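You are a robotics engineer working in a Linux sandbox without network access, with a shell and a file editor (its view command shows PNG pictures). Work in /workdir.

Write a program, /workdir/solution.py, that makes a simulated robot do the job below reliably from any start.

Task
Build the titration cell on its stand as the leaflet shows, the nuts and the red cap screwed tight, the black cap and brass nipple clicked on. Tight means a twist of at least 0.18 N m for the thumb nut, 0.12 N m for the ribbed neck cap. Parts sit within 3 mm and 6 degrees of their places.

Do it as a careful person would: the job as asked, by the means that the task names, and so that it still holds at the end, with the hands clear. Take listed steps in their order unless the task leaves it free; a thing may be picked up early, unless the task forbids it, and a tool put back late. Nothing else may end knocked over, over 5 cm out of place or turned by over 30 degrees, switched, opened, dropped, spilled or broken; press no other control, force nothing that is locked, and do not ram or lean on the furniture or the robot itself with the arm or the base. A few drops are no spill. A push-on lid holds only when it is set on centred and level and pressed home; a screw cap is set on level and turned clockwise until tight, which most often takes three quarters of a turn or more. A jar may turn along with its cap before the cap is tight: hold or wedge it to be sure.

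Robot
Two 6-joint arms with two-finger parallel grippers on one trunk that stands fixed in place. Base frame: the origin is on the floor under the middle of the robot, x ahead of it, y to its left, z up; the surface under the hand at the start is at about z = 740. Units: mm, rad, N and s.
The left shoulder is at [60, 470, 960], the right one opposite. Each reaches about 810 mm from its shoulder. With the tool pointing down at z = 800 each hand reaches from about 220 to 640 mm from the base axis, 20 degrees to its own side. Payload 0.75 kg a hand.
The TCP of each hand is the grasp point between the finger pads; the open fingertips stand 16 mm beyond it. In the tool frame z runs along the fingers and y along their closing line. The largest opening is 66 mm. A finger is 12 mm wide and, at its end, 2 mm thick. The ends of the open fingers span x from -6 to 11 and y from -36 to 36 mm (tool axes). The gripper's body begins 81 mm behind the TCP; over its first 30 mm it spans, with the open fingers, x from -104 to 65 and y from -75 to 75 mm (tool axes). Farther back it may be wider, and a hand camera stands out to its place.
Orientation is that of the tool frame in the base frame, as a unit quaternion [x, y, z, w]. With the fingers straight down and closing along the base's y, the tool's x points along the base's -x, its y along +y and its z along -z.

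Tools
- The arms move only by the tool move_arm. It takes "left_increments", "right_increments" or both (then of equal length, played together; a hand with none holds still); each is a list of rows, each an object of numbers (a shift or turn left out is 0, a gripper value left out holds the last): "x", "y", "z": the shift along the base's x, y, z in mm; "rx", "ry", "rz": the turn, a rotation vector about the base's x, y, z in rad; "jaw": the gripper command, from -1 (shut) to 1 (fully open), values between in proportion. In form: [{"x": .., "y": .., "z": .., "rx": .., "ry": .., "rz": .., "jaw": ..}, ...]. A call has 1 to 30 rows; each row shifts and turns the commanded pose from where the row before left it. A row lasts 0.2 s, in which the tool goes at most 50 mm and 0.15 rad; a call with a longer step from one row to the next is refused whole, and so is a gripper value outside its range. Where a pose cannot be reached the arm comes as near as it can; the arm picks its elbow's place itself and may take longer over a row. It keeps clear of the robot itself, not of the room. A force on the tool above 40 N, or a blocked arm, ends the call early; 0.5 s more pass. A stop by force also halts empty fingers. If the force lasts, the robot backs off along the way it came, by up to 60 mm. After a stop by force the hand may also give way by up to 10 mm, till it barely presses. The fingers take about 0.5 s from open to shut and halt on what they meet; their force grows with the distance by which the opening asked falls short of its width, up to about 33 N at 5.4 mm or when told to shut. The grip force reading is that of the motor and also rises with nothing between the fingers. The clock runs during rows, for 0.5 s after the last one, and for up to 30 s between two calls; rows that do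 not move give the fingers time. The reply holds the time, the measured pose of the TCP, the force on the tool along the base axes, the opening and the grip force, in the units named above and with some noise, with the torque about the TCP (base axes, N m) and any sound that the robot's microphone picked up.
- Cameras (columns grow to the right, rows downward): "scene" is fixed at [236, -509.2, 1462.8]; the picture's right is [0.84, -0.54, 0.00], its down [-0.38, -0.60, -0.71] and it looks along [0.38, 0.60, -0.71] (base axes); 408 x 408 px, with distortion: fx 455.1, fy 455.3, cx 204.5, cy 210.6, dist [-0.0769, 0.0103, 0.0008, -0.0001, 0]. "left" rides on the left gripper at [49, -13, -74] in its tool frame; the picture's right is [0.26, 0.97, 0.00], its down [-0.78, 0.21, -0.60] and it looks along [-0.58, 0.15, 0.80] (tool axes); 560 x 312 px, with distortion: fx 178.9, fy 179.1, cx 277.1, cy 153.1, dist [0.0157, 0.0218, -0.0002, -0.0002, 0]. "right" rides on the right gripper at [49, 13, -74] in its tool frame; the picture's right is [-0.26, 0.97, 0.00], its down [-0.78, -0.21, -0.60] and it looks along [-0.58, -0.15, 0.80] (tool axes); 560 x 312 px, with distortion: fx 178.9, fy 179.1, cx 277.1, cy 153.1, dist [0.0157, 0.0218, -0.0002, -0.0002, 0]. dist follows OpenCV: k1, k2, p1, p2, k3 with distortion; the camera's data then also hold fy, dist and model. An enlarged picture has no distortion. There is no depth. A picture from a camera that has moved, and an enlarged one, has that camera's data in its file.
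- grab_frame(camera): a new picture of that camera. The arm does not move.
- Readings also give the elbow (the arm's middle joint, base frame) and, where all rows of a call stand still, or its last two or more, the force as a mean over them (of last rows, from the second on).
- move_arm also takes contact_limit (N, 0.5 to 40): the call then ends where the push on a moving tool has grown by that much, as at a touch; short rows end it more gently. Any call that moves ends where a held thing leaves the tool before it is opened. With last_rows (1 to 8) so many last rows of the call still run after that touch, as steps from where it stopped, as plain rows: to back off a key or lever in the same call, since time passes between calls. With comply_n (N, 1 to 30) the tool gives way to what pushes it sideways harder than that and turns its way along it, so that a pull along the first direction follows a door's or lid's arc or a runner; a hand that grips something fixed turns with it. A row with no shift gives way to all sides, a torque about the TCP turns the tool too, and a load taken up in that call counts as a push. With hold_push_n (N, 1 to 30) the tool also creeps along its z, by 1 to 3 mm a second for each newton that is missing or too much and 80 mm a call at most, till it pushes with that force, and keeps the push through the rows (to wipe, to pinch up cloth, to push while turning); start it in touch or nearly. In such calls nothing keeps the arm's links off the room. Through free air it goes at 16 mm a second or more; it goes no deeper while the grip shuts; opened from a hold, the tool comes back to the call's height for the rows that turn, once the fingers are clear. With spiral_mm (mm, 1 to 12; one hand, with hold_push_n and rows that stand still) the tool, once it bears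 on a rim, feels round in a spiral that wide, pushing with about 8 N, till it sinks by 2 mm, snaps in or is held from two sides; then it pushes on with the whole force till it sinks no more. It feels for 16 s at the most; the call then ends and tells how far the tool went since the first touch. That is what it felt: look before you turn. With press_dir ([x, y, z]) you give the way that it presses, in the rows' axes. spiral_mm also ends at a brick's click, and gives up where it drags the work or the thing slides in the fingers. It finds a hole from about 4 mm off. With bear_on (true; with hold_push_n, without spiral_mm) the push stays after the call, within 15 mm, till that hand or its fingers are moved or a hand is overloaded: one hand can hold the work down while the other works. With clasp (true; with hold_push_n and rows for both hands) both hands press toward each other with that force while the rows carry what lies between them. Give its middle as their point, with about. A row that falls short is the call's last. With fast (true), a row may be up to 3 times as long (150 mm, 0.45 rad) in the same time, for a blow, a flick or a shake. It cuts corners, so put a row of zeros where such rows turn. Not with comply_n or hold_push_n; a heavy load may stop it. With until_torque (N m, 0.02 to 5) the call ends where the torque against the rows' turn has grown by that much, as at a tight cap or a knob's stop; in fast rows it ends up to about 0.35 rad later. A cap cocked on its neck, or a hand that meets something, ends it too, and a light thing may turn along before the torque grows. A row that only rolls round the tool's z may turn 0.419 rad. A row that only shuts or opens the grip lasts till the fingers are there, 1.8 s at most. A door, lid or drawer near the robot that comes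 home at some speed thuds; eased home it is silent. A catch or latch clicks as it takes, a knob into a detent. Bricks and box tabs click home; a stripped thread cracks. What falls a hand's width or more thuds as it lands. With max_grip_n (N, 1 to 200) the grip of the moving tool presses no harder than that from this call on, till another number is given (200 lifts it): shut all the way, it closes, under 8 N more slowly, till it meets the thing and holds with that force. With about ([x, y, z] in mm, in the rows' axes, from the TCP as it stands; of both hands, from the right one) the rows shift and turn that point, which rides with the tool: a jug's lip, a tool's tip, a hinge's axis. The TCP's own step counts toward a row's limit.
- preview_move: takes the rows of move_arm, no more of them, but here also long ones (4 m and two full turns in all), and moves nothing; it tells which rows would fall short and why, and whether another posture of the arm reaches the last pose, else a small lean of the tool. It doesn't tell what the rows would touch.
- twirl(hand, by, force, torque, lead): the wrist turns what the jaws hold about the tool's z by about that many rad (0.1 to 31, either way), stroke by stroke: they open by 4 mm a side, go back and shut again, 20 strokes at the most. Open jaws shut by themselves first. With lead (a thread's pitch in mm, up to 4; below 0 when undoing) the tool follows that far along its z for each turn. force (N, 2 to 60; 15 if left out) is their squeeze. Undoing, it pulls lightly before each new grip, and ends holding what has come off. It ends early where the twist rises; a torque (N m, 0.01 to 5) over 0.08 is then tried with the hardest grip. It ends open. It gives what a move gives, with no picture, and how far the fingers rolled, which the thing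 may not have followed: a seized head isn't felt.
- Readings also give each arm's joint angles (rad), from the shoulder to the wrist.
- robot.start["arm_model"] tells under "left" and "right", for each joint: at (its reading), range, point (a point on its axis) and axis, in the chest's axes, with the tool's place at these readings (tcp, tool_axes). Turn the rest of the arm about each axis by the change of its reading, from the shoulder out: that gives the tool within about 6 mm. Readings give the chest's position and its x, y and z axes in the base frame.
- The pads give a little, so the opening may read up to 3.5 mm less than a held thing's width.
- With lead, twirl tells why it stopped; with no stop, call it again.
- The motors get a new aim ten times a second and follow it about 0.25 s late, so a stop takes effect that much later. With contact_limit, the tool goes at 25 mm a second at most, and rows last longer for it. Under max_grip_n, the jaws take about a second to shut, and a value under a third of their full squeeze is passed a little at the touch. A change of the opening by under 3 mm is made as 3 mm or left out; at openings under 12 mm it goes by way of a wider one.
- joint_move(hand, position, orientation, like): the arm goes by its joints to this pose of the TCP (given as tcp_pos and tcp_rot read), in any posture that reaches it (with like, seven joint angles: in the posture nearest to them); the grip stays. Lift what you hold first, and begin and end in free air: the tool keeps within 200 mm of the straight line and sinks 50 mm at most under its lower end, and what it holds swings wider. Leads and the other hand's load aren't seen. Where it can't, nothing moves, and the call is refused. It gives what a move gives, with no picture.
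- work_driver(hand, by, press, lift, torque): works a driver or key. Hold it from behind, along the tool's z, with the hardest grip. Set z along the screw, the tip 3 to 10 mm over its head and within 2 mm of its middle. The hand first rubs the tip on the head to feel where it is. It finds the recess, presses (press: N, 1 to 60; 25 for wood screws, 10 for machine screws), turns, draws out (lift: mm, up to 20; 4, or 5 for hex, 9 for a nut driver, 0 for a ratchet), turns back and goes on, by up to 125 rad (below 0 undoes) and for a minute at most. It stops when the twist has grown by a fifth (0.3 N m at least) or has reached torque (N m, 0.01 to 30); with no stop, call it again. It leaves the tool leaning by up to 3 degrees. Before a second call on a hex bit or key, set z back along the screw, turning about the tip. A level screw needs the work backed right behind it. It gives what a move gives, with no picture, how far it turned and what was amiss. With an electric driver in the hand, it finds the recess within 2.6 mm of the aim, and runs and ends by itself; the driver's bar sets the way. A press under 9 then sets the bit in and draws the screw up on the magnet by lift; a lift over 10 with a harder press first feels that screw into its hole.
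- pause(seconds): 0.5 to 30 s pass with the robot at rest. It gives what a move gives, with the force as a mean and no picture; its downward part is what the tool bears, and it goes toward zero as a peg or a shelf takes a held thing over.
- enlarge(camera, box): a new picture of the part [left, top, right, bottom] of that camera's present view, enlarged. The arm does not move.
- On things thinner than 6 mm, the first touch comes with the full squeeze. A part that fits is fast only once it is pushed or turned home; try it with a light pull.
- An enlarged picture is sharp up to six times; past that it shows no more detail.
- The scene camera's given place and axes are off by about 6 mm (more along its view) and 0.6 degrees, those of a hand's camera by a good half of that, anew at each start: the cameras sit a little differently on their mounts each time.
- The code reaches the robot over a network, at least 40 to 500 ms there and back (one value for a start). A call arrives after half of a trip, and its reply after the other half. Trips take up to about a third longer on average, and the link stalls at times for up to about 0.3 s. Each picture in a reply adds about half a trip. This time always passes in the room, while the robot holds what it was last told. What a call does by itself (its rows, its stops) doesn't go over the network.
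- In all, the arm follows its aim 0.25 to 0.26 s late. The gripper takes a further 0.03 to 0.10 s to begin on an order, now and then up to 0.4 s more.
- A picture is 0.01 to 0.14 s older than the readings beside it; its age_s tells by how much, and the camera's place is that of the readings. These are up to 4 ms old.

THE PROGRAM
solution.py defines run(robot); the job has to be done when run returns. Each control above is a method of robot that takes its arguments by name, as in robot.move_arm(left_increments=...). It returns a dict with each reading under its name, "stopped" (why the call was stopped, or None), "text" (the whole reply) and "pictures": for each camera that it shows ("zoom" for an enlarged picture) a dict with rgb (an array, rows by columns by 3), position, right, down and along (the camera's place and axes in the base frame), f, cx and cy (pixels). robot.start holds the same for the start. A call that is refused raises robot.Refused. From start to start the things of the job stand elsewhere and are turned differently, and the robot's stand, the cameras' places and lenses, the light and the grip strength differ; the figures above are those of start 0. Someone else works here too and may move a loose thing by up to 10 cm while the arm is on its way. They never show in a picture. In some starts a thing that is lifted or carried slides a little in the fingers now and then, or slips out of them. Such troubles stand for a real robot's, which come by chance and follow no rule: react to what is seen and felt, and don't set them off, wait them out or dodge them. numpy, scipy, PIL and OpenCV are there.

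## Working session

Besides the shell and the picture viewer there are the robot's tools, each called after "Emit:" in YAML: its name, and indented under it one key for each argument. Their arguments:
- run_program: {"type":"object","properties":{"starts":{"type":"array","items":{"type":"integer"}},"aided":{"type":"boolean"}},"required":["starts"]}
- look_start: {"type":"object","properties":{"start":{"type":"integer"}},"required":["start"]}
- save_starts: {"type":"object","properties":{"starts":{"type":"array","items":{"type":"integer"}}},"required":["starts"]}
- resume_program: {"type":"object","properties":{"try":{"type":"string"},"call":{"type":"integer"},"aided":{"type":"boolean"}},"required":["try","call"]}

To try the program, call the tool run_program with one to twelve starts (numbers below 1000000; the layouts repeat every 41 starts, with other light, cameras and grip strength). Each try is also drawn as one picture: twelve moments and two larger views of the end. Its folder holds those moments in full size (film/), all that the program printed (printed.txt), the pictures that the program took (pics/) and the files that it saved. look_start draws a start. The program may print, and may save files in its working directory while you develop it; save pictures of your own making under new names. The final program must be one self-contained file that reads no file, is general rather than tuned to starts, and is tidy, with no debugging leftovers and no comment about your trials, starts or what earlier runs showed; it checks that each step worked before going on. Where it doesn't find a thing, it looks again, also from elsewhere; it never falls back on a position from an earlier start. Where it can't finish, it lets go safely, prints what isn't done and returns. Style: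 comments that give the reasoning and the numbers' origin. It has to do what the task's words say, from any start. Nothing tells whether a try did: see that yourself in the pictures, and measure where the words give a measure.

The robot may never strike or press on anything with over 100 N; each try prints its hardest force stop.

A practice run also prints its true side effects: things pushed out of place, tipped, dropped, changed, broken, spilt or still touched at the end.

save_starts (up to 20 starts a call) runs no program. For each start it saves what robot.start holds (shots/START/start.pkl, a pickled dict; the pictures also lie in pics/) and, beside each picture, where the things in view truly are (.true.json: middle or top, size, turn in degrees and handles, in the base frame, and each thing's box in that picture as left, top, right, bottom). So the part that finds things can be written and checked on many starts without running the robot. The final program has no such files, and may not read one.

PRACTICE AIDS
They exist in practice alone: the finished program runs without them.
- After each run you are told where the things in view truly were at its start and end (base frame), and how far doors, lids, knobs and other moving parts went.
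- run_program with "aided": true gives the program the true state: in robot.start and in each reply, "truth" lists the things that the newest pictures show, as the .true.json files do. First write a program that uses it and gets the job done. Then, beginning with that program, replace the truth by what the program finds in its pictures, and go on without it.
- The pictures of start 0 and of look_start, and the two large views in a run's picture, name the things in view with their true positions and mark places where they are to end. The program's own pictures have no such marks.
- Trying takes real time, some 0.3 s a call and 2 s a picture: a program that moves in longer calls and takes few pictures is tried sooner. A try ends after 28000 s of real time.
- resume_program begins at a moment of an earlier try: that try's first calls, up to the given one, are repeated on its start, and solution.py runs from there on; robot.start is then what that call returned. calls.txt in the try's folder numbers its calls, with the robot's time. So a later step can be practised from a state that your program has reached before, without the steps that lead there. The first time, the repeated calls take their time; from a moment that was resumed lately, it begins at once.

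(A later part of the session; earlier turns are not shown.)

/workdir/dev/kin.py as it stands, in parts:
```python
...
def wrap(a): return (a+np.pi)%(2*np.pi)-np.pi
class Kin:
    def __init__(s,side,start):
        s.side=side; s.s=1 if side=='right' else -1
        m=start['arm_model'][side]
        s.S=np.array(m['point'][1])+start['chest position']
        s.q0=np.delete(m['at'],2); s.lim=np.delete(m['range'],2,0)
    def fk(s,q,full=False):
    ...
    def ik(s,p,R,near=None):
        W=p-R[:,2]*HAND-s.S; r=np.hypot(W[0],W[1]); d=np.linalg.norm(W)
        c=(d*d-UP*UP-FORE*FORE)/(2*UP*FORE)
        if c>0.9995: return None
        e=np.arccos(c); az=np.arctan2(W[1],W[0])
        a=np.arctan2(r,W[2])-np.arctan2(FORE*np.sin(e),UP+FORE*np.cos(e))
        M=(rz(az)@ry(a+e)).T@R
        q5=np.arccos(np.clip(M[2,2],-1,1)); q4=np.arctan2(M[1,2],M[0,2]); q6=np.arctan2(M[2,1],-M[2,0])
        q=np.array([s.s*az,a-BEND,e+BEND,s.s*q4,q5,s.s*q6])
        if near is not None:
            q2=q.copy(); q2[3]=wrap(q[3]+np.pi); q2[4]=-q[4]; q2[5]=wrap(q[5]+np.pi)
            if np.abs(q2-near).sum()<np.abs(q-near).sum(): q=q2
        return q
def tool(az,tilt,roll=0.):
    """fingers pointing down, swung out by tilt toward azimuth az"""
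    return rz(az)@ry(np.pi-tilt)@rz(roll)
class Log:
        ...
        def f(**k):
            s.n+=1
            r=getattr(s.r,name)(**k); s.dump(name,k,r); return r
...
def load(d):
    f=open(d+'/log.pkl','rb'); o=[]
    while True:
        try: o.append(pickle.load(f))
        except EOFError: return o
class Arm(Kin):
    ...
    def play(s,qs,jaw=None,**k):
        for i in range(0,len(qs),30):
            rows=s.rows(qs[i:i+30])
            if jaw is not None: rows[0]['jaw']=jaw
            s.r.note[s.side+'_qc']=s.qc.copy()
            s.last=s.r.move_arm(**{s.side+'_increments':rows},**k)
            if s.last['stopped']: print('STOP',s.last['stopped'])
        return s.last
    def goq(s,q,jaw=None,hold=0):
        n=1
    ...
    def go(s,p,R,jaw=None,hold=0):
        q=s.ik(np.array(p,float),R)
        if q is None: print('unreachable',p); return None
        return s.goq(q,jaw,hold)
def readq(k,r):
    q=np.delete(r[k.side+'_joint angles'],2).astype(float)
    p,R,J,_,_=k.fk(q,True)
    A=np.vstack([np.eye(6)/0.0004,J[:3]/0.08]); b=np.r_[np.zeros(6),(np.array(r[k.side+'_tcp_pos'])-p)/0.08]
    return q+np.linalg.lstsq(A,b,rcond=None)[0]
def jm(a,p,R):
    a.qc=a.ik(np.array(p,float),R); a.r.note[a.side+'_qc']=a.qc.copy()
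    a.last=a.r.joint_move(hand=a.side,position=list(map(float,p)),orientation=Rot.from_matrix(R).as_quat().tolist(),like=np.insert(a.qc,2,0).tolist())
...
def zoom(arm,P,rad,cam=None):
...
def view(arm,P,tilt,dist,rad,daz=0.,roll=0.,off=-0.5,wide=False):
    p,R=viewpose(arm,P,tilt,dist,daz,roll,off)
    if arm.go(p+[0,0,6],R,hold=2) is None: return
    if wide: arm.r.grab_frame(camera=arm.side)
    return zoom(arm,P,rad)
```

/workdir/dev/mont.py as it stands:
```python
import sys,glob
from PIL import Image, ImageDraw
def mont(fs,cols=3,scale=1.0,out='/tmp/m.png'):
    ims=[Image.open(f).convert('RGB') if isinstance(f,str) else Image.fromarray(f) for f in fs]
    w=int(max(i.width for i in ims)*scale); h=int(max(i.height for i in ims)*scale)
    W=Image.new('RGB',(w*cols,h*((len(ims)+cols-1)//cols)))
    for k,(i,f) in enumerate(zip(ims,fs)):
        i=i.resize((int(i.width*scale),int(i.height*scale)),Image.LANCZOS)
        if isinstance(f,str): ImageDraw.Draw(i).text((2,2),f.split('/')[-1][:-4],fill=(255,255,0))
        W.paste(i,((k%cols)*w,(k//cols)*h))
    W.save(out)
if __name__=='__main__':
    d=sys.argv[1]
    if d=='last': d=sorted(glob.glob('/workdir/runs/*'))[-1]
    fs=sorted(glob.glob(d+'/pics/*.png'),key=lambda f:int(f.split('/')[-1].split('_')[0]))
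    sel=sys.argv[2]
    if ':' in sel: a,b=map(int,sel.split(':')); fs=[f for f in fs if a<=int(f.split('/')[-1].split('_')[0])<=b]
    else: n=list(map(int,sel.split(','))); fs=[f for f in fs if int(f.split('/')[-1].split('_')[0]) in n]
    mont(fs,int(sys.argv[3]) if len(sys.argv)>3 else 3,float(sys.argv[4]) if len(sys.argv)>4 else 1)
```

View /tmp/m.png

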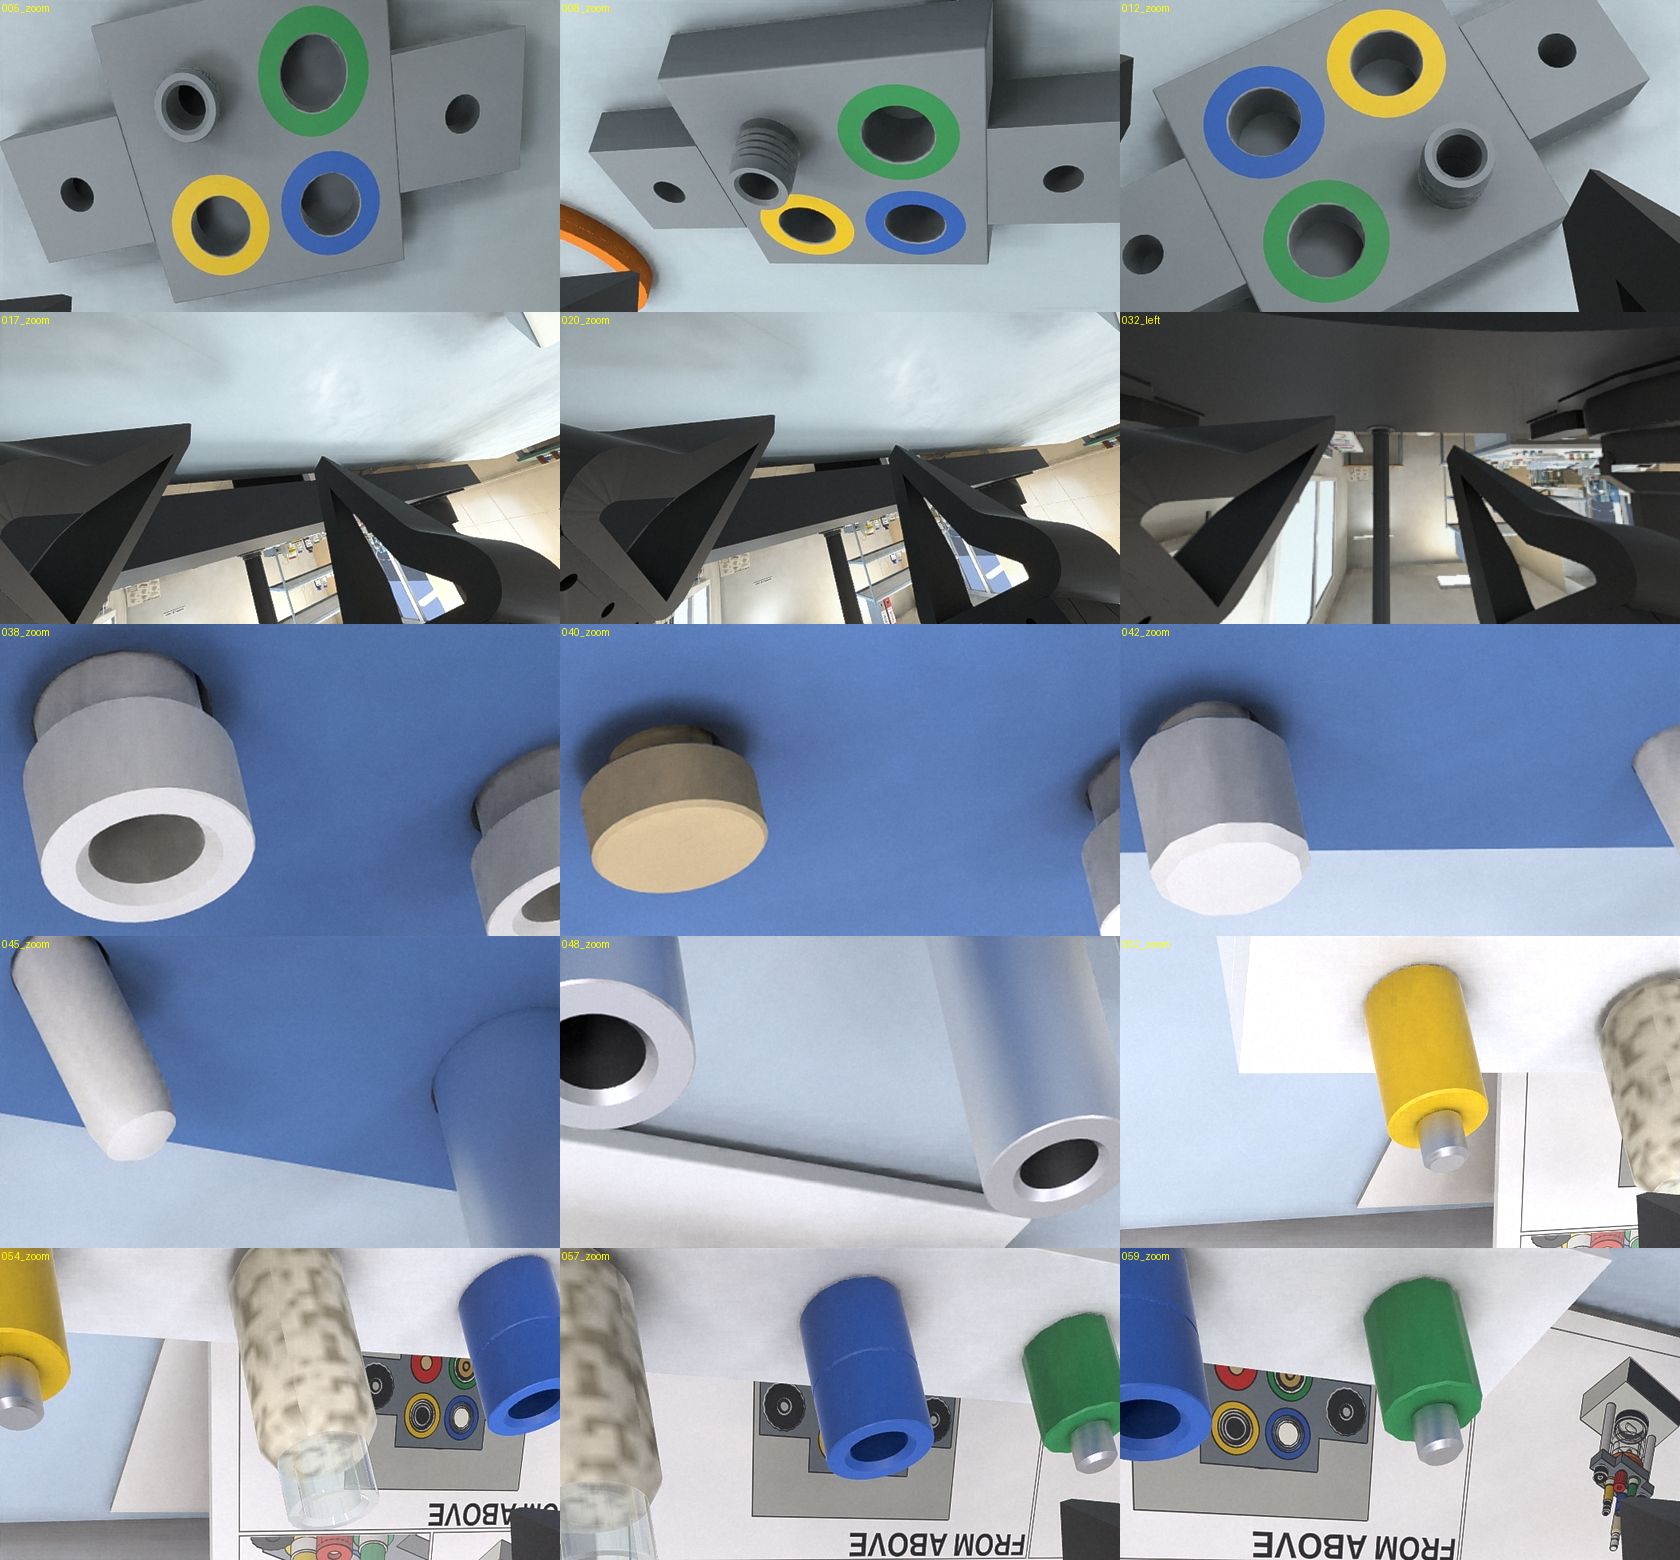

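```bash
cd /workdir; cat > /tmp/c.py <<'EOF'
import sys,glob; sys.path.insert(0,'/workdir/dev')
from kin import *
np.set_printoptions(precision=2,suppress=True,linewidth=250)
d=sorted(glob.glob('runs/*'))[-1]
o=load(d); K={s:Kin(s,o[0][3]) for s in ('left','right')}
std=set(o[0][3].keys())
for n,name,k,r,note in o[1:20]:
    if 'left_increments' in k:
        print(n,note['left_qc'],readq(K['left'],r),K['left'].fk(note['left_qc'])[0].round(0),r['left_tcp_pos'],[(a,b) for a,b in r.items() if a not in std and 'allow' not in a and 'mean' not in a])
EOF
python3 /tmp/c.py
```

```text
3 [ 0.35  0.13  2.09  0.    0.92 -0.01] [ 0.35  0.13  2.08  0.    0.93 -0.03] [376. 353. 869.] [376.5, 353.6, 870.1] []
5 [ 0.33 -0.13  2.84  3.05  0.26 -3.08] [ 0.33 -0.11  2.84  3.02  0.27 -3.06] [319. 376. 841.] [316.8, 376.3, 834.8] []
7 [0.28 0.26 2.94 3.04 1.02 0.95] [ 0.3   0.14  2.91  3.05  0.79 -0.27] [324. 377. 821.] [326.8, 374.7, 822.7] [('left hand out of reach, approached as far as the arm can', "row 22 (row 22: the arm would meet the robot's body; short by 0.0 mm and 0.14 rad)")]
8 [0.25 0.47 3.   3.04 1.42 3.11] [ 0.3   0.14  2.91  3.05  0.79 -0.27] [316. 383. 826.] [326.8, 374.7, 822.8] [('left hand out of reach, approached as far as the arm can', "row 1 (row 1: the arm would meet the robot's body; short by 1.0 mm and 0.14 rad)")]
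10 [0.37 0.01 2.5  1.07 1.04 1.03] [ 0.3   0.18  2.53  1.29  1.15 -2.68] [222. 243. 887.] [226.2, 235.4, 876.6] []
11 [ 0.44 -0.23  2.23  0.02  0.84 -0.07] [ 0.32  0.1   2.27  0.69  1.13 -3.06] [350. 330. 950.] [269.3, 278.9, 880.4] [('left hand out of reach, approached as far as the arm can', 'row 8 (row 8: joint 6 at its end (1 is at the shoulder); short by 6.0 mm and 0.07 rad)')]
12 [ 0.6   0.31  1.98  0.01  0.55 -0.02] [ 0.46  0.43  1.98  0.73  1.05 -3.06] [417. 226. 838.] [322.7, 210.0, 822.8] [('left hand out of reach, approached as far as the arm can', 'row 4 (row 4: joint 6 at its end (1 is at the shoulder); short by 22.0 mm and 0.017 rad)')]
14 [ 0.57  0.35  2.57  3.09  0.78 -3.13] [ 0.48  0.45  1.97  0.73  1.06 -3.06] [386. 252. 821.] [317.1, 205.5, 820.3] [('left hand out of reach, approached as far as the arm can', 'row 1 (row 1: joint 6 at its end (1 is at the shoulder); short by 19.0 mm and 0.07 rad)')]
16 [ 0.46 -0.01  2.07  0.02  0.79 -0.05] [ 0.48  0.45  1.96  0.74  1.07 -3.06] [400. 300. 930.] [316.9, 200.6, 822.9] [('left hand out of reach, approached as far as the arm can', 'row 1 (row 1: joint 6 at its end (1 is at the shoulder); short by 22.0 mm and 0.122 rad)')]
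17 [ 0.4   0.64  1.63  0.05  0.17 -0.06] [ 0.48  0.53  1.84  0.74  1.07 -3.06] [600. 241. 819.] [346.5, 186.4, 814.6] [('left hand out of reach, approached as far as the arm can', 'row 2 (row 2: joint 6 at its end (1 is at the shoulder); short by 35.0 mm and 0.07 rad)')]
19 [ 0.3   0.37  2.16  3.    0.09 -3.02] [ 0.48  0.53  1.84  0.75  1.07 -3.06] [503. 330. 819.] [347.9, 185.5, 814.2] [('left hand out of reach, approached as far as the arm can', 'row 1 (row 1: joint 6 at its end (1 is at the shoulder); short by 21.0 mm and 0.07 rad)')]
21 [ 0.38  0.49  1.93  0.45  0.03 -0.46] [ 0.55  0.71  1.5   0.7   1.2  -2.95] [542. 275. 819.] [385.8, 131.1, 813.7] []
```

```bash
cd /workdir; python3 - <<'EOF'
s=open('dev/kin.py').read()
s=s.replace("""        if near is not None:
            q2=q.copy(); q2[3]=wrap(q[3]+np.pi); q2[4]=-q[4]; q2[5]=wrap(q[5]+np.pi)
            if np.abs(q2-near).sum()<np.abs(q-near).sum(): q=q2
""","""        if abs(q[3])>np.pi/2: q[3]=wrap(q[3]+np.pi); q[4]=-q[4]; q[5]=wrap(q[5]+np.pi)
""")
s=s.replace("""            if s.last['stopped']: print('STOP',s.last['stopped'])""","""            if s.last['stopped']: print('STOP',s.last['stopped'])
            if 'out of reach' in s.last['text']:
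                print('REACH',s.r.n,[v for a,v in s.last.items() if 'reach' in a]); jm(s,*s.fk(readq(s,s.last))); break""")
open('dev/kin.py','w').write(s)
EOF
cat > solution.py <<'EOF'
import sys; sys.path.insert(0,'/workdir/dev')
from kin import *
def run(robot):
    r=Log(robot); L=Arm(r,'left'); R=Arm(r,'right')
    jm(L,[350,330,1000],tool(-0.5,0))
    jm(R,[350,-300,1000],tool(0.5,0))
    view(L,[359,355,750],0,200,55)
    view(L,[359,355,750],0.5,190,50,off=-0.6)
    L.go([350,330,950],tool(-0.5,0.3))
    view(L,[417,219,745],0.3,160,32)
    view(L,[417,219,745],0.9,150,28,off=-0.5)
    L.go([400,300,930],tool(-0.5,0.3))
    view(L,[617,226,748],0.7,140,20)
    view(L,[522,317,748],0.7,140,20)
    view(L,[560,260,748],0.7,140,25)
    view(L,[580,310,748],0.7,140,25)
    view(L,[630,390,748],0.7,160,35)
    view(L,[625,138,777],0.7,190,55,daz=-0.0)
    L.go([400,300,990],tool(-0.5,0.3))
    view(L,[466,80,790],0.3,290,90,wide=True)
    view(L,[470,137,880],0.6,130,20,off=-0.4)
    L.go([350,330,1000],tool(-0.5,0))
    view(R,[653,-105,800],1.1,190,55,off=-0.4,daz=-0.3)
    R.go([350,-300,1000],tool(0.5,0))
    R.go([330,-30,1000],tool(0.95,0,0))
    L.go([270,60,1010],tool(-0.95,1.0,0))
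    zoom(L,[330,-30,1040],70)
    R.go([330,-30,1000],tool(0.95,0,1.57))
    zoom(L,[330,-30,1040],70)
    R.go([330,-30,1000],tool(0.95,0,-1.57))
    zoom(L,[330,-30,1040],70)
EOF
```

```text
(no output)
```

Emit:
run_program:
  starts: [0]

```text
start 0: the program ran to its end; ended at 65 s after 41 calls; force stops 0; side effects: none; picture: runs/011_start0/film.png
truly, at the start (base frame, mm): cell stand middle [466.0, 80.0, 813.0], turned -92.0 degrees; cell cup middle [625.0, 138.0, 777.0], turned -81.0 degrees; cell gasket middle [417.0, 219.0, 745.0], turned -93.0 degrees; cell head middle [359.0, 355.0, 754.0], turned -86.0 degrees; spacer middle [514.0, -58.0, 784.0], turned -90.0 degrees; spacer middle [514.0, -113.0, 784.0], turned -90.0 degrees; small stir bar middle [514.0, -168.0, 756.0], turned -90.0 degrees; joint sleeve middle [459.0, -58.0, 754.0], turned -90.0 degrees; joint sleeve middle [459.0, -113.0, 754.0], turned -90.0 degrees; joint sleeve middle [459.0, -168.0, 754.0], turned -90.0 degrees; septum plug middle [459.0, -223.0, 751.0], turned -90.0 degrees; generator electrode middle [653.0, -80.0, 806.0], turned -90.0 degrees; indicator electrode middle [653.0, -180.0, 810.0], turned -90.0 degrees; gas inlet middle [653.0, -30.0, 807.0], turned -90.0 degrees; bead tube middle [653.0, -130.0, 848.0], turned -90.0 degrees; vent stopper middle [514.0, -223.0, 754.0], turned -90.0 degrees
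truly, at the end (base frame, mm): cell stand middle [466.0, 80.0, 813.0], turned -92.0 degrees; cell cup middle [625.0, 138.0, 777.0], turned -81.0 degrees; cell gasket middle [417.0, 219.0, 745.0], turned -93.0 degrees; cell head middle [359.0, 355.0, 754.0], turned -86.0 degrees; spacer middle [514.0, -58.0, 784.0], turned -90.0 degrees; spacer middle [514.0, -113.0, 784.0], turned -90.0 degrees; small stir bar middle [514.0, -168.0, 756.0], turned -90.0 degrees; joint sleeve middle [459.0, -58.0, 754.0], turned -90.0 degrees; joint sleeve middle [459.0, -113.0, 754.0], turned -90.0 degrees; joint sleeve middle [459.0, -168.0, 754.0], turned -90.0 degrees; septum plug middle [459.0, -223.0, 751.0], turned -90.0 degrees; generator electrode middle [653.0, -80.0, 806.0], turned -90.0 degrees; indicator electrode middle [653.0, -180.0, 810.0], turned -90.0 degrees; gas inlet middle [653.0, -30.0, 807.0], turned -90.0 degrees; bead tube middle [653.0, -130.0, 848.0], turned -90.0 degrees; vent stopper middle [514.0, -223.0, 754.0], turned -90.0 degrees
```

```bash
cd /workdir; python3 dev/mont.py last 1:100 3
```

```text
(no output)
```

View /tmp/m.png

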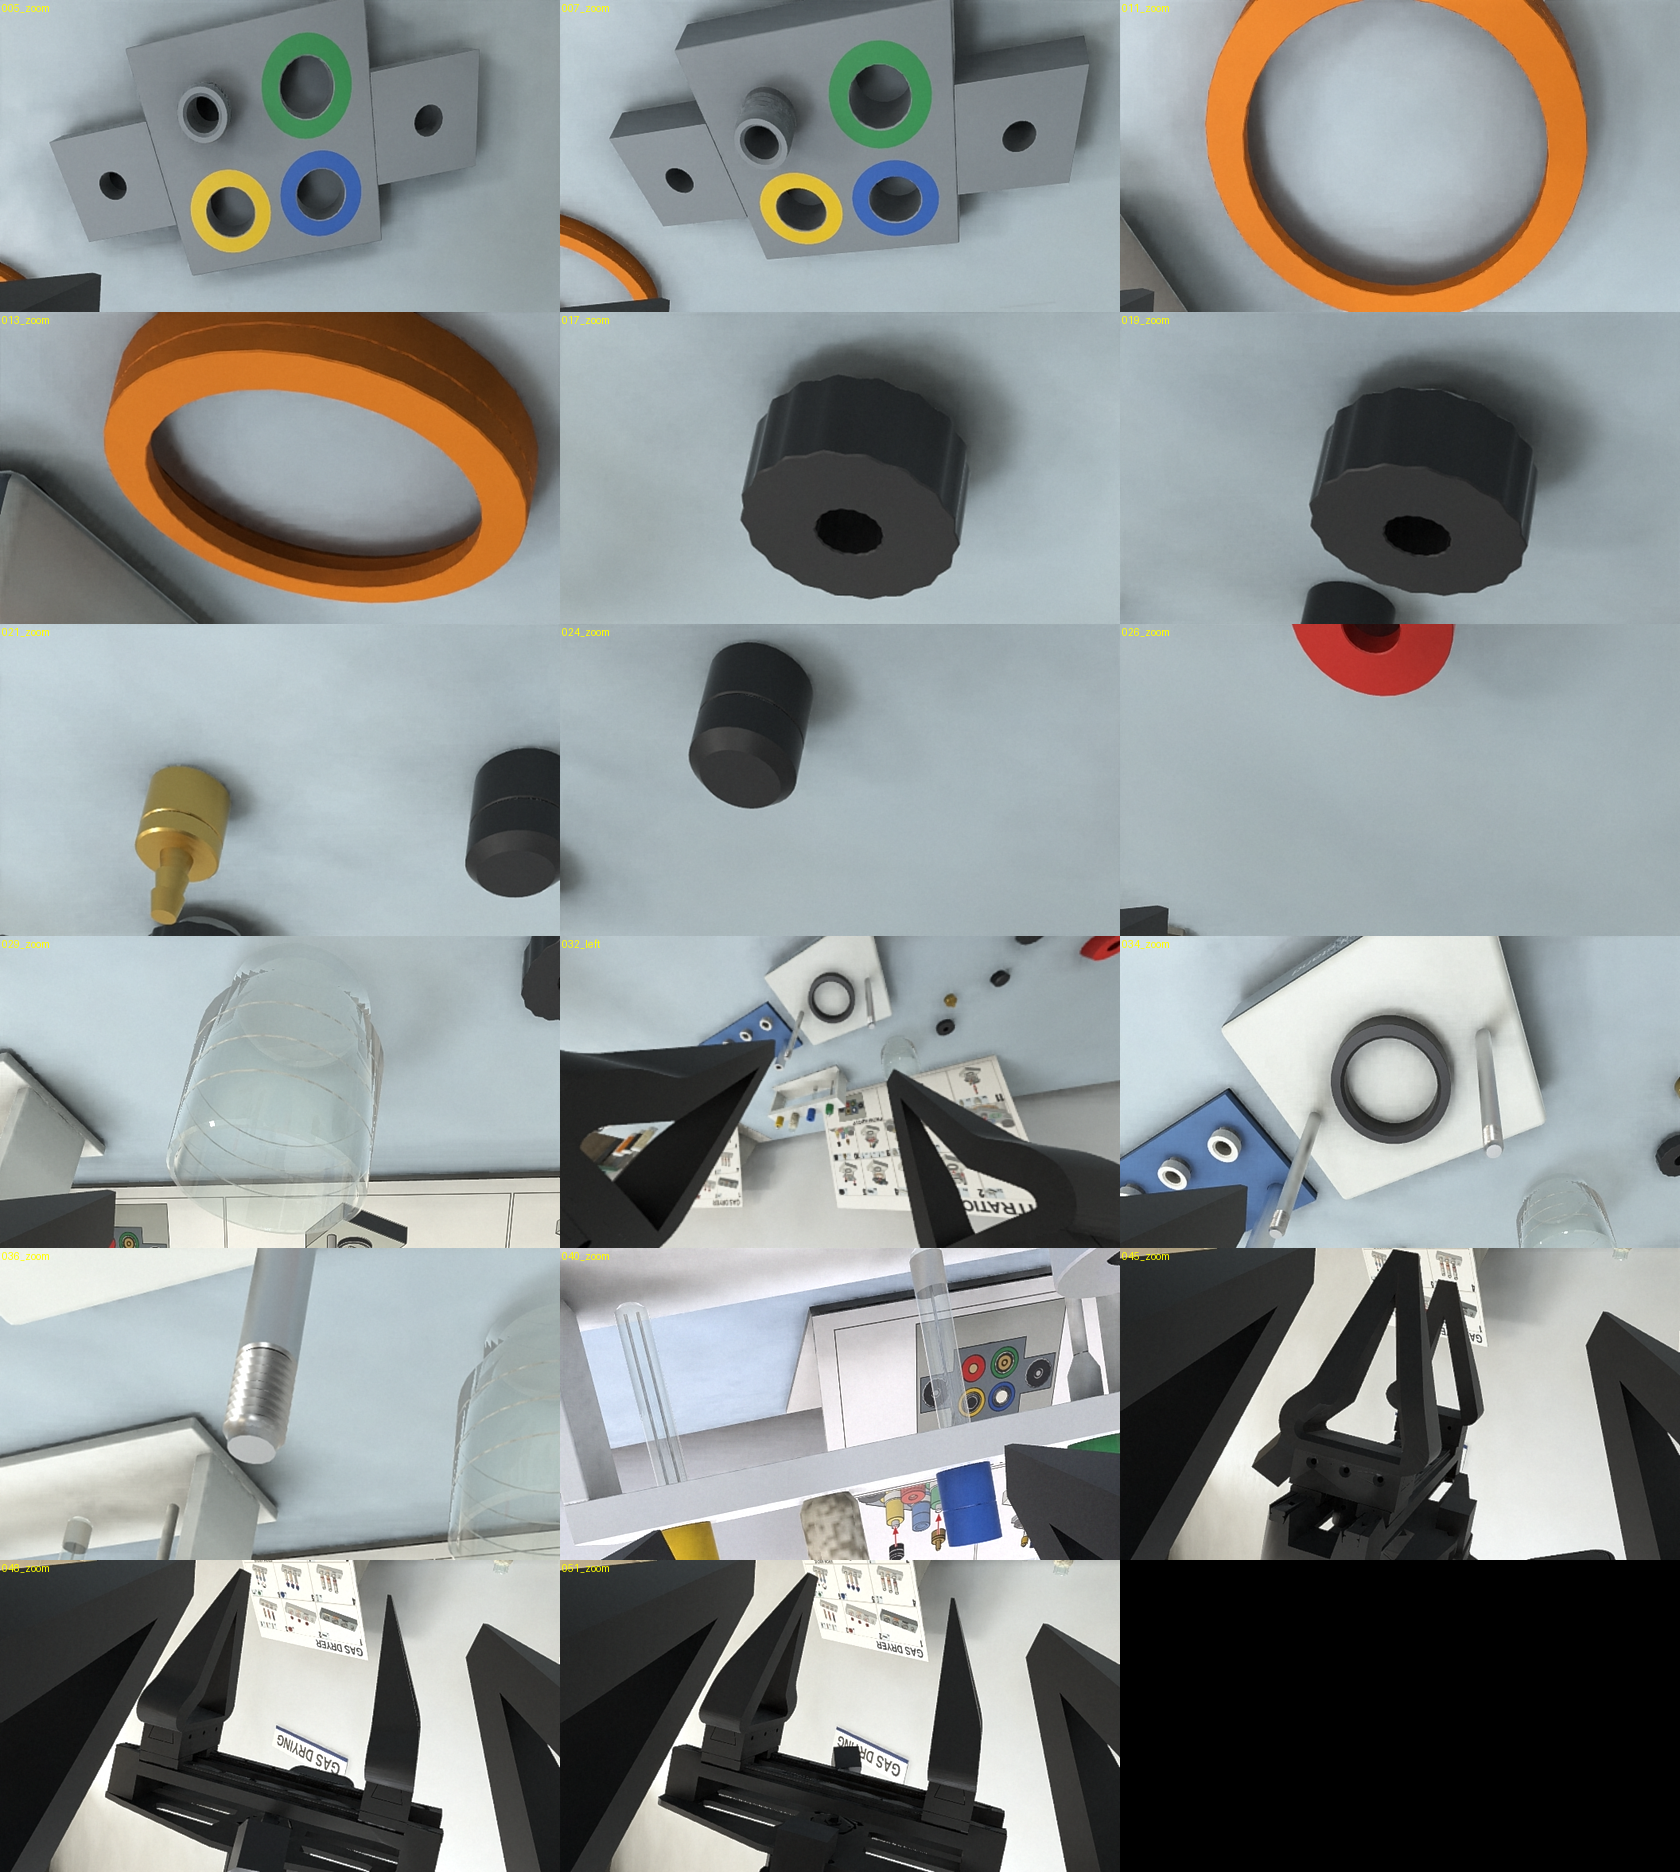

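```bash
cd /workdir/dev; cat > vis.py <<'EOF'
import numpy as np, cv2
from scipy.spatial.transform import Rotation as Rot
EZ=np.array([0,0,1.])
def unit(v):
    v=np.asarray(v,float); return v/np.maximum(np.linalg.norm(v,axis=-1,keepdims=True),1e-12)
def turn(w): return cv2.Rodrigues(np.asarray(w,float))[0]

class Lathe:
    def __init__(self, profile, at=(0,0,0), glass=False, lines=(), plain=()):
        self.rz=np.array(profile,float); self.at=np.array(at,float); self.glass=glass; self.lines=list(lines); self.plain=plain
    def edges(self, eye, step, ref=None):
        ref=ref or self
        eye=eye-self.at; rho,phi=np.hypot(eye[0],eye[1]),np.arctan2(eye[1],eye[0])
        rz=self.rz; seg=np.roll(rz,-1,0)-rz; nrm=unit(seg[:,::-1]*[1,-1]); out=[]
        rseg=np.roll(ref.rz,-1,0)-ref.rz
        def ring(r,z,n,a):
            c,s=np.cos(a),np.sin(a)
            return (np.stack([r*c,r*s,z+0*a],1),np.stack([-s,c,0*a],1),np.stack([n[0]*c,n[0]*s,n[1]+0*a],1))
        for i,(r,z) in enumerate(rz):
            if ref.rz[i,0]>0 and i not in self.plain:
                n=max(12,int(2*np.pi*ref.rz[i,0]/step))
                out.append(ring(r,z,unit(nrm[i]+nrm[i-1]),(np.arange(n)+.5)*2*np.pi/n))
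            if rseg[i,1]>0.5*step or (rseg[i,1]>0 and np.hypot(*rseg[i])>step):
                n=max(1,int(np.hypot(*rseg[i])/step)); k=(np.arange(n)+.5)/n
                c=(r-nrm[i,1]*(eye[2]-z)/nrm[i,0])/max(rho,1e-6)
                for sg in (1,-1):
                    a=phi+sg*np.arccos(np.clip(c,-1,1))+0*k
                    P,_,N=ring(r+k*seg[i,0],z+k*seg[i,1],nrm[i],a)
                    t=unit(seg[i]); T=np.stack([t[0]*np.cos(a),t[0]*np.sin(a),t[1]+0*a],1)
                    out.append((P,T,N*(1 if abs(c)<1 else -3)))
        for (r,z),(r0,_) in zip(self.lines,ref.lines):
            n=max(12,int(2*np.pi*r0/step)); out.append(ring(r,z,(.7,.7),(np.arange(n)+.5)*2*np.pi/n))
        P,T,N=(np.vstack(a) for a in zip(*out))
        return P+self.at,T,N
    def hides(self, eye, P):
        hid=np.zeros(len(P),bool)
        if self.glass: return hid
        o=eye-self.at; d=P-eye
        dd=d[:,0]**2+d[:,1]**2+1e-9; od=o[0]*d[:,0]+o[1]*d[:,1]; oo=o[0]**2+o[1]**2
        near=np.flatnonzero(oo-od*od/dd<self.rz[:,0].max()**2)
        dd,od,dz=dd[near],od[near],d[near,2]+1e-9
        for (r0,z0),(r1,z1) in zip(self.rz,np.roll(self.rz,-1,0)):
            if abs(z1-z0)<1e-6:
                t=(z0-o[2])/dz; rr=oo+2*t*od+t*t*dd
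                hid[near]|=(t>0)&(t<1)&(rr>min(r0,r1)**2)&(rr<max(r0,r1)**2)
            elif r0+r1>0:
                k=(r1-r0)/(z1-z0); m=r0+k*(o[2]-z0)
                a=dd-(k*dz)**2+1e-12; b=od-m*k*dz; disc=b*b-a*(oo-m*m); root=np.sqrt(np.maximum(disc,0))
                for t in ((-b-root)/a,(-b+root)/a):
                    z=o[2]+t*dz
                    hid[near]|=(disc>0)&(t>0)&(t<1)&(z>min(z0,z1))&(z<max(z0,z1))
        return hid

class Block:
    def __init__(self, lo, hi, quiet=False):
        self.lo=np.array(lo,float); self.hi=np.array(hi,float); self.quiet=quiet
    def edges(self, eye, step, ref=None):
        ref=ref or self; out=[]; mid=(self.lo+self.hi)/2; half=(self.hi-self.lo)/2; I=np.eye(3)
        for a in range(3):
            n=max(1,int((ref.hi-ref.lo)[a]/step)); k=(np.arange(n)+.5)/n*2-1
            for s1 in (1,-1):
                for s2 in (1,-1):
                    side=s1*I[a-1]+s2*I[a-2]
                    out.append((mid+(side+k[:,None]*I[a])*half,np.tile(I[a],(n,1)),np.tile(side*.7,(n,1))))
        return tuple(np.vstack(a) for a in zip(*out))
    def hides(self, eye, P):
        d=P-eye+1e-9; t0,t1=(self.lo-eye)/d,(self.hi-eye)/d
        enter,leave=np.minimum(t0,t1).max(1),np.maximum(t0,t1).min(1)
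        return (enter<leave)&(enter<1)&(leave>0)

class Body:
    def __init__(self, shape, p, R=np.eye(3)):
        self.shape=shape; self.p=np.array(p,float); self.R=np.array(R,float)
    def moved(self,x,about=None):
        about=self.p if about is None else about
        W=turn(x[3:]); return Body(self.shape,about+W@(self.p-about)+x[:3],W@self.R)
    def local(self,P): return (P-self.p)@self.R
    def hides(self,eye,P):
        e,Q=self.local(eye),self.local(P); hid=np.zeros(len(P),bool)
        for s in self.shape: hid|=s.hides(e,Q)
        return hid
    def edges(self,eye,step,ref=None):
        e=self.local(eye)
        P,T,N=(np.vstack(a) for a in zip(*[s.edges(e,step,r) for s,r in zip(self.shape,ref or self.shape) if not getattr(s,'quiet',False)]))
        return P@self.R.T+self.p,T@self.R.T,N@self.R.T

class View:
    def __init__(self,pic):
        self.rgb=pic['rgb']; self.f=pic['f']; self.centre=np.array([pic['cx'],pic['cy']])
        self.eye=np.array(pic['position'],float); C=np.array([pic['right'],pic['down'],pic['along']],float)
        u,_,vt=np.linalg.svd(C); self.C=u@vt
        self.size=np.array(self.rgb.shape[1::-1]); self.img=cv2.GaussianBlur(self.rgb.astype(np.float32),(0,0),0.8)
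        self.mask=None; self._maps=None
    def project(self,P):
        X=(P-self.eye)@self.C.T
        return self.f*X[...,:2]/np.maximum(X[...,2:],1e-3)+self.centre
    def normals(self,P,T):
        t=unit(self.project(P+0.05*T)-self.project(P)); return t[:,::-1]*[1,-1]
    def jacobian(self,P,n,about):
        X=(P-self.eye)@self.C.T
        g=np.c_[n,-(n*X[:,:2]).sum(1)/X[:,2]]*(self.f/X[:,2:])@self.C
        return np.c_[g,np.cross(P-about,g)]
    def inside(self,u,margin=3):
        ok=((u>margin)&(u<self.size-1-margin)).all(1)
        if self.mask is not None:
            k=np.clip(u,0,self.size-1).astype(int); ok&=~self.mask[k[:,1],k[:,0]]
        return ok
    def peaks(self,u,n,reach):
        s=np.arange(-reach-2,reach+3,dtype=np.float32); t=n[:,::-1]*[1,-1]; prof=0
        for k in (-2.5,0,2.5):
            m=((u+k*t)[:,None]+s[:,None]*n[:,None]).astype(np.float32)
            prof=prof+cv2.remap(self.img,m[...,0],m[...,1],cv2.INTER_LINEAR,borderMode=cv2.BORDER_REPLICATE)
        g=np.linalg.norm(prof[:,2:]-prof[:,:-2],axis=2)/6
        a,b,c=g[:,:-2],g[:,1:-1],g[:,2:]
        top=(b>=a)&(b>c); d=s[2:-2]+np.where(top,0.5*(a-c)/np.minimum(a-2*b+c,-1e-6),0)
        return d,np.where(top,b*b/(b*b+EDGE**2)*(b>1.2),0)
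    def maps(self):
        if self._maps is None:
            im=cv2.resize(self.img,None,fx=.5,fy=.5,interpolation=cv2.INTER_AREA)
            gx,gy=(cv2.Sobel(im,cv2.CV_32F,*d)/16 for d in ((1,0),(0,1)))
            xx,xy,yy=(gx*gx).sum(2),(gx*gy).sum(2),(gy*gy).sum(2); m=xx+yy
            c2,s2=(xx-yy)/(m+1e-6),2*xy/(m+1e-6); st=m/(m+EDGE**2); self._maps=[]
            for k in range(12):
                a=2*np.pi*k/12
                r=(st*np.clip(c2*np.cos(a)+s2*np.sin(a),0,1)**3).astype(np.float32)
                r=cv2.GaussianBlur(cv2.dilate(r,np.ones((2,2))),(0,0),1.0)
                self._maps.append(r-0.7*cv2.blur(r,(15,15)))
        return self._maps
EDGE=4.0

def visible(view,bodies,others=(),px=7,margin=3):
    step=px*min(np.linalg.norm(b.p-view.eye) for b in bodies)/view.f
    P,T,N=(np.vstack(a) for a in zip(*[b.edges(view.eye,step) for b in bodies]))
    idx=np.flatnonzero(view.inside(view.project(P),margin))
    for b in list(bodies)+list(others):
        idx=idx[~b.hides(view.eye,P[idx]+0.25*N[idx])]
    return P[idx],T[idx],idx,step

def search(view,P,T,reach,count=1):
    """best shifts of the outline in the picture, px"""
    maps=view.maps(); S=int(reach/2)+1; k=max(1,len(P)//250); P,T=P[::k],T[::k]
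    u=view.project(P); n=view.normals(P,T); o=np.round(np.arctan2(n[:,1],n[:,0])/np.pi*12).astype(int)%12
    h,w=maps[0].shape; score=np.zeros((2*S+1,2*S+1),np.float32)
    for (x,y),b in zip(np.round((u-.5)/2).astype(int)-S,o):
        x0,y0,x1,y1=max(x,0),max(y,0),min(x+2*S+1,w),min(y+2*S+1,h)
        if x1>x0 and y1>y0: score[y0-y:y1-y,x0-x:x1-x]+=maps[b][y0:y1,x0:x1]
    out=[]
    for _ in range(count):
        y,x=np.unravel_index(score.argmax(),score.shape); out.append((score[y,x]/len(P),2.0*np.array([x-S,y-S])))
        score[max(y-4,0):y+5,max(x-4,0):x+5]=-1e9
    return out

def assign(d,s,pred,sigma):
    r=s*np.exp(-0.5*((d-pred[:,None])/sigma)**2); tot=r.sum(1)
    return (r*d).sum(1)/(tot+1e-9),tot/(tot+0.25)

def refine(view,bodies,others,prior,about,x=None,sigmas=(6,3,1.5,0.9)):
    """twist x (about) of the bodies, prior = information matrix on x"""
    x=np.zeros(6) if x is None else x.copy()
    for sigma in sigmas:
        P,T,_,_=visible(view,[b.moved(x,about) for b in bodies],others)
        if len(P)<8: return x,0,np.zeros((6,6)),0
        u=view.project(P); n=view.normals(P,T); d,s=view.peaks(u,n,int(3*sigma)+2)
        J=view.jacobian(P,n,about+x[:3]); dx=np.zeros(6)
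        for _ in range(6):
            tgt,w=assign(d,s,J@dx,sigma); H=J.T@(J*w[:,None])/(4*sigma**2)
            dx=np.linalg.solve(H+prior,J.T@(w*tgt)/(4*sigma**2)-prior@x)
        x=np.r_[x[:3]+dx[:3],Rot.from_matrix(turn(dx[3:])@turn(x[3:])).as_rotvec()]
    return x,w.mean(),H,len(P)

def locate(view,bodies,others,spread,about=None,reach=None,depths=(0,),count=2):
    about=bodies[0].p if about is None else about
    prior=np.diag(1/np.square(spread)) if np.ndim(spread)==1 else np.linalg.inv(spread)
    ray=unit(about-view.eye); dist=(about-view.eye)@view.C[2]; starts=[]
    for dz in depths if reach else ():
        x=np.r_[ray*dz,0,0,0]
        P,T,_,_=visible(view,[b.moved(x,about) for b in bodies],others,margin=-reach*view.f/dist/2)
        if len(P)<8: continue
        for sc,sh in search(view,P,T,reach*view.f/dist,count):
            starts.append((sc,x+np.r_[sh@view.C[:2]*(dist+dz)/view.f,0,0,0]))
    starts=[x for _,x in sorted(starts,key=lambda a:-a[0])[:count]] or [np.zeros(6)]
    return max((refine(view,bodies,others,prior,about,x) for x in starts),key=lambda r:r[1])

def draw(view,bodies,others=(),scale=2,img=None,col=(255,0,255)):
    im=cv2.resize(view.rgb,None,fx=scale,fy=scale,interpolation=cv2.INTER_CUBIC) if img is None else img
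    P,T,_,_=visible(view,bodies,others)
    for u in view.project(P): cv2.circle(im,tuple(np.round(((u+.5)*scale-.5)*16).astype(int)),14,col,-1,cv2.LINE_AA,4)
    return im
def loadpic(f):
    import json
    p=json.load(open(f[:-4]+'.json')); p['rgb']=cv2.imread(f)[...,::-1].copy(); return p
EOF
cat > dims.py <<'EOF'
from vis import *
from kin import rz
from scipy.optimize import least_squares
from mont import mont
def bundle(make,D,free,views,bodies,rounds=(3,1.5,0.9,0.7),prior=None):
    """views[i] sees bodies[i] (pose only); make(D)->shape"""
    D=dict(D)
    for sigma in rounds:
        ref=make(D); data=[]
        for v,b in zip(views,bodies):
            b.shape=ref; P,T,idx,step=visible(v,[b]); u=v.project(P); n=v.normals(P,T); d,s=v.peaks(u,n,int(3*sigma)+2)
            data.append([idx,step,u,n,d,s])
        def pred(z):
            E=dict(D); E.update({k:D[k]+z[i] for i,k in enumerate(free)}); sh=make(E); out=[]
            for j,(v,b,(idx,step,u,n,d,s)) in enumerate(zip(views,bodies,data)):
                bb=Body(sh,b.p,b.R).moved(z[len(free)+6*j:][:6]); P=bb.edges(v.eye,step,ref)[0][idx]
                out.append(((v.project(P)-u)*n).sum(1))
            return np.concatenate(out)
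        nz=len(free)+6*len(views); eps=1e-4; p0=pred(np.zeros(nz))
        J=np.stack([(pred(eps*np.eye(nz)[i])-p0)/eps for i in range(nz)],1); z=np.zeros(nz)
        d=np.vstack([a[4] for a in data]); s=np.vstack([a[5] for a in data])
        reg=np.r_[np.full(len(free),1.0),np.tile(prior if prior is not None else [.01,.01,.01,100,100,100],len(views))]
        for _ in range(10):
            t,w=assign(d,s,J@z,sigma); H=J.T@(J*w[:,None])+np.diag(reg); z=np.linalg.solve(H,J.T@(w*t))
        for i,k in enumerate(free): D[k]+=z[i]
        for j,b in enumerate(bodies):
            m=b.moved(z[len(free)+6*j:][:6]); b.p,b.R=m.p,m.R
    sd=np.sqrt(np.diag(np.linalg.inv(H)))
    print('support %.2f rms %.2f'%(w.mean(),np.sqrt((w*(t-J@z)**2).sum()/w.sum())),' '.join('%s=%.2f(%.2f)'%(k,D[k],sd[i]) for i,k in enumerate(free)))
    for b in bodies: b.shape=make(D)
    return D
EOF
cat > /tmp/h.py <<'EOF'
import sys; sys.path.insert(0,'/workdir/dev')
from dims import *
def head(D):
    a,b,H=D['a'],D['b'],D['H']
    S=[Block([-37,-D['w'],0],[37,D['w'],H]),Block([-D['L'],-D['ww'],D['w0']],[-37,D['ww'],D['hw']]),Block([37,-D['ww'],D['w0']],[D['L'],D['ww'],D['hw']])]
    for x,y in [(-a,-b),(-a,b),(a,b)]: S.append(Lathe([(0,H-1),(0,H-.9)],(x,y,0),True,[(D['ri'],H),(D['ro'],H)]))
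    for x in (-D['px'],D['px']): S.append(Lathe([(0,H-1),(0,H-.9)],(x,0,0),True,[(D['rp'],D['hw'])]))
    S.append(Lathe([(D['ni'],H),(D['no'],H),(D['no'],D['nt']),(D['ni'],D['nt'])],(D['nx'],-D['ny'],0)))
    return S
D=dict(a=16.5,b=16.5,H=15,w=37,L=71,ww=19,w0=2,hw=14,ri=8.5,ro=14.5,px=56,rp=5,ni=5,no=7,nt=28,nx=16.5,ny=16.5)
fs=['runs/010_start0/pics/005_zoom.png','runs/010_start0/pics/008_zoom.png','runs/010_start0/pics/012_zoom.png','runs/011_start0/pics/005_zoom.png','runs/011_start0/pics/007_zoom.png']
V=[View(loadpic(f)) for f in fs]; B=[]
for v in V:
    b=Body(head(D),[359,355,740],rz(np.radians(-86)))
    x,s,H,n=locate(v,[b],[],[15,15,15,.1,.1,.1],reach=25,depths=(-15,-7,0,7,15),count=4); print(x.round(3),s,n); B.append(b.moved(x))
D=bundle(head,D,list(D),V,B,(5,3,2,1.5,1,.7,.7))
for b in B: print(b.p.round(1),np.degrees(Rot.from_matrix(b.R).as_euler('xyz')).round(2))
mont([draw(v,[b],scale=1.5) for v,b in zip(V[1:],B[1:])],2)
EOF
cd /workdir; time python3 /tmp/h.py
```

```text
[ 0.161 -3.493  0.36  -0.025  0.007 -0.004] 0.5912751880526521 467
[ 4.949  3.019  1.797 -0.007 -0.014  0.009] 0.611971020943011 544
[ 4.3110e+00  1.0397e+01 -6.7100e-01  0.0000e+00 -8.0000e-03  1.3000e-02] 0.6095001705972177 548
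[ 9.70e-02 -3.89e+00  2.53e-01 -2.60e-02  1.00e-02 -3.00e-03] 0.6350901584562371 424
[ 0.797  0.254  0.555 -0.01   0.004  0.001] 0.6257096900775286 457
support 0.72 rms 0.39 a=16.71(0.02) b=16.72(0.02) H=13.87(0.08) w=37.36(0.03) L=71.79(0.05) ww=17.17(0.02) w0=-0.28(0.10) hw=13.78(0.08) ri=8.73(0.02) ro=14.61(0.02) px=55.65(0.05) rp=4.65(0.03) ni=6.23(0.04) no=6.20(0.03) nt=27.96(0.15) nx=15.26(0.06) ny=16.21(0.07)
[359.6 351.4 739. ] [ -0.28  -1.09 -86.1 ]
[365.  357.8 742. ] [  0.84  -0.11 -85.35]
[363.8 365.3 738.9] [  0.28   0.65 -85.1 ]
[359.4 351.  738.9] [ -0.87  -1.19 -86.15]
[361.2 354.8 739.7] [ -0.09  -0.4  -85.74]
real	0m6.095s
user	0m6.058s
sys	0m0.322s
```

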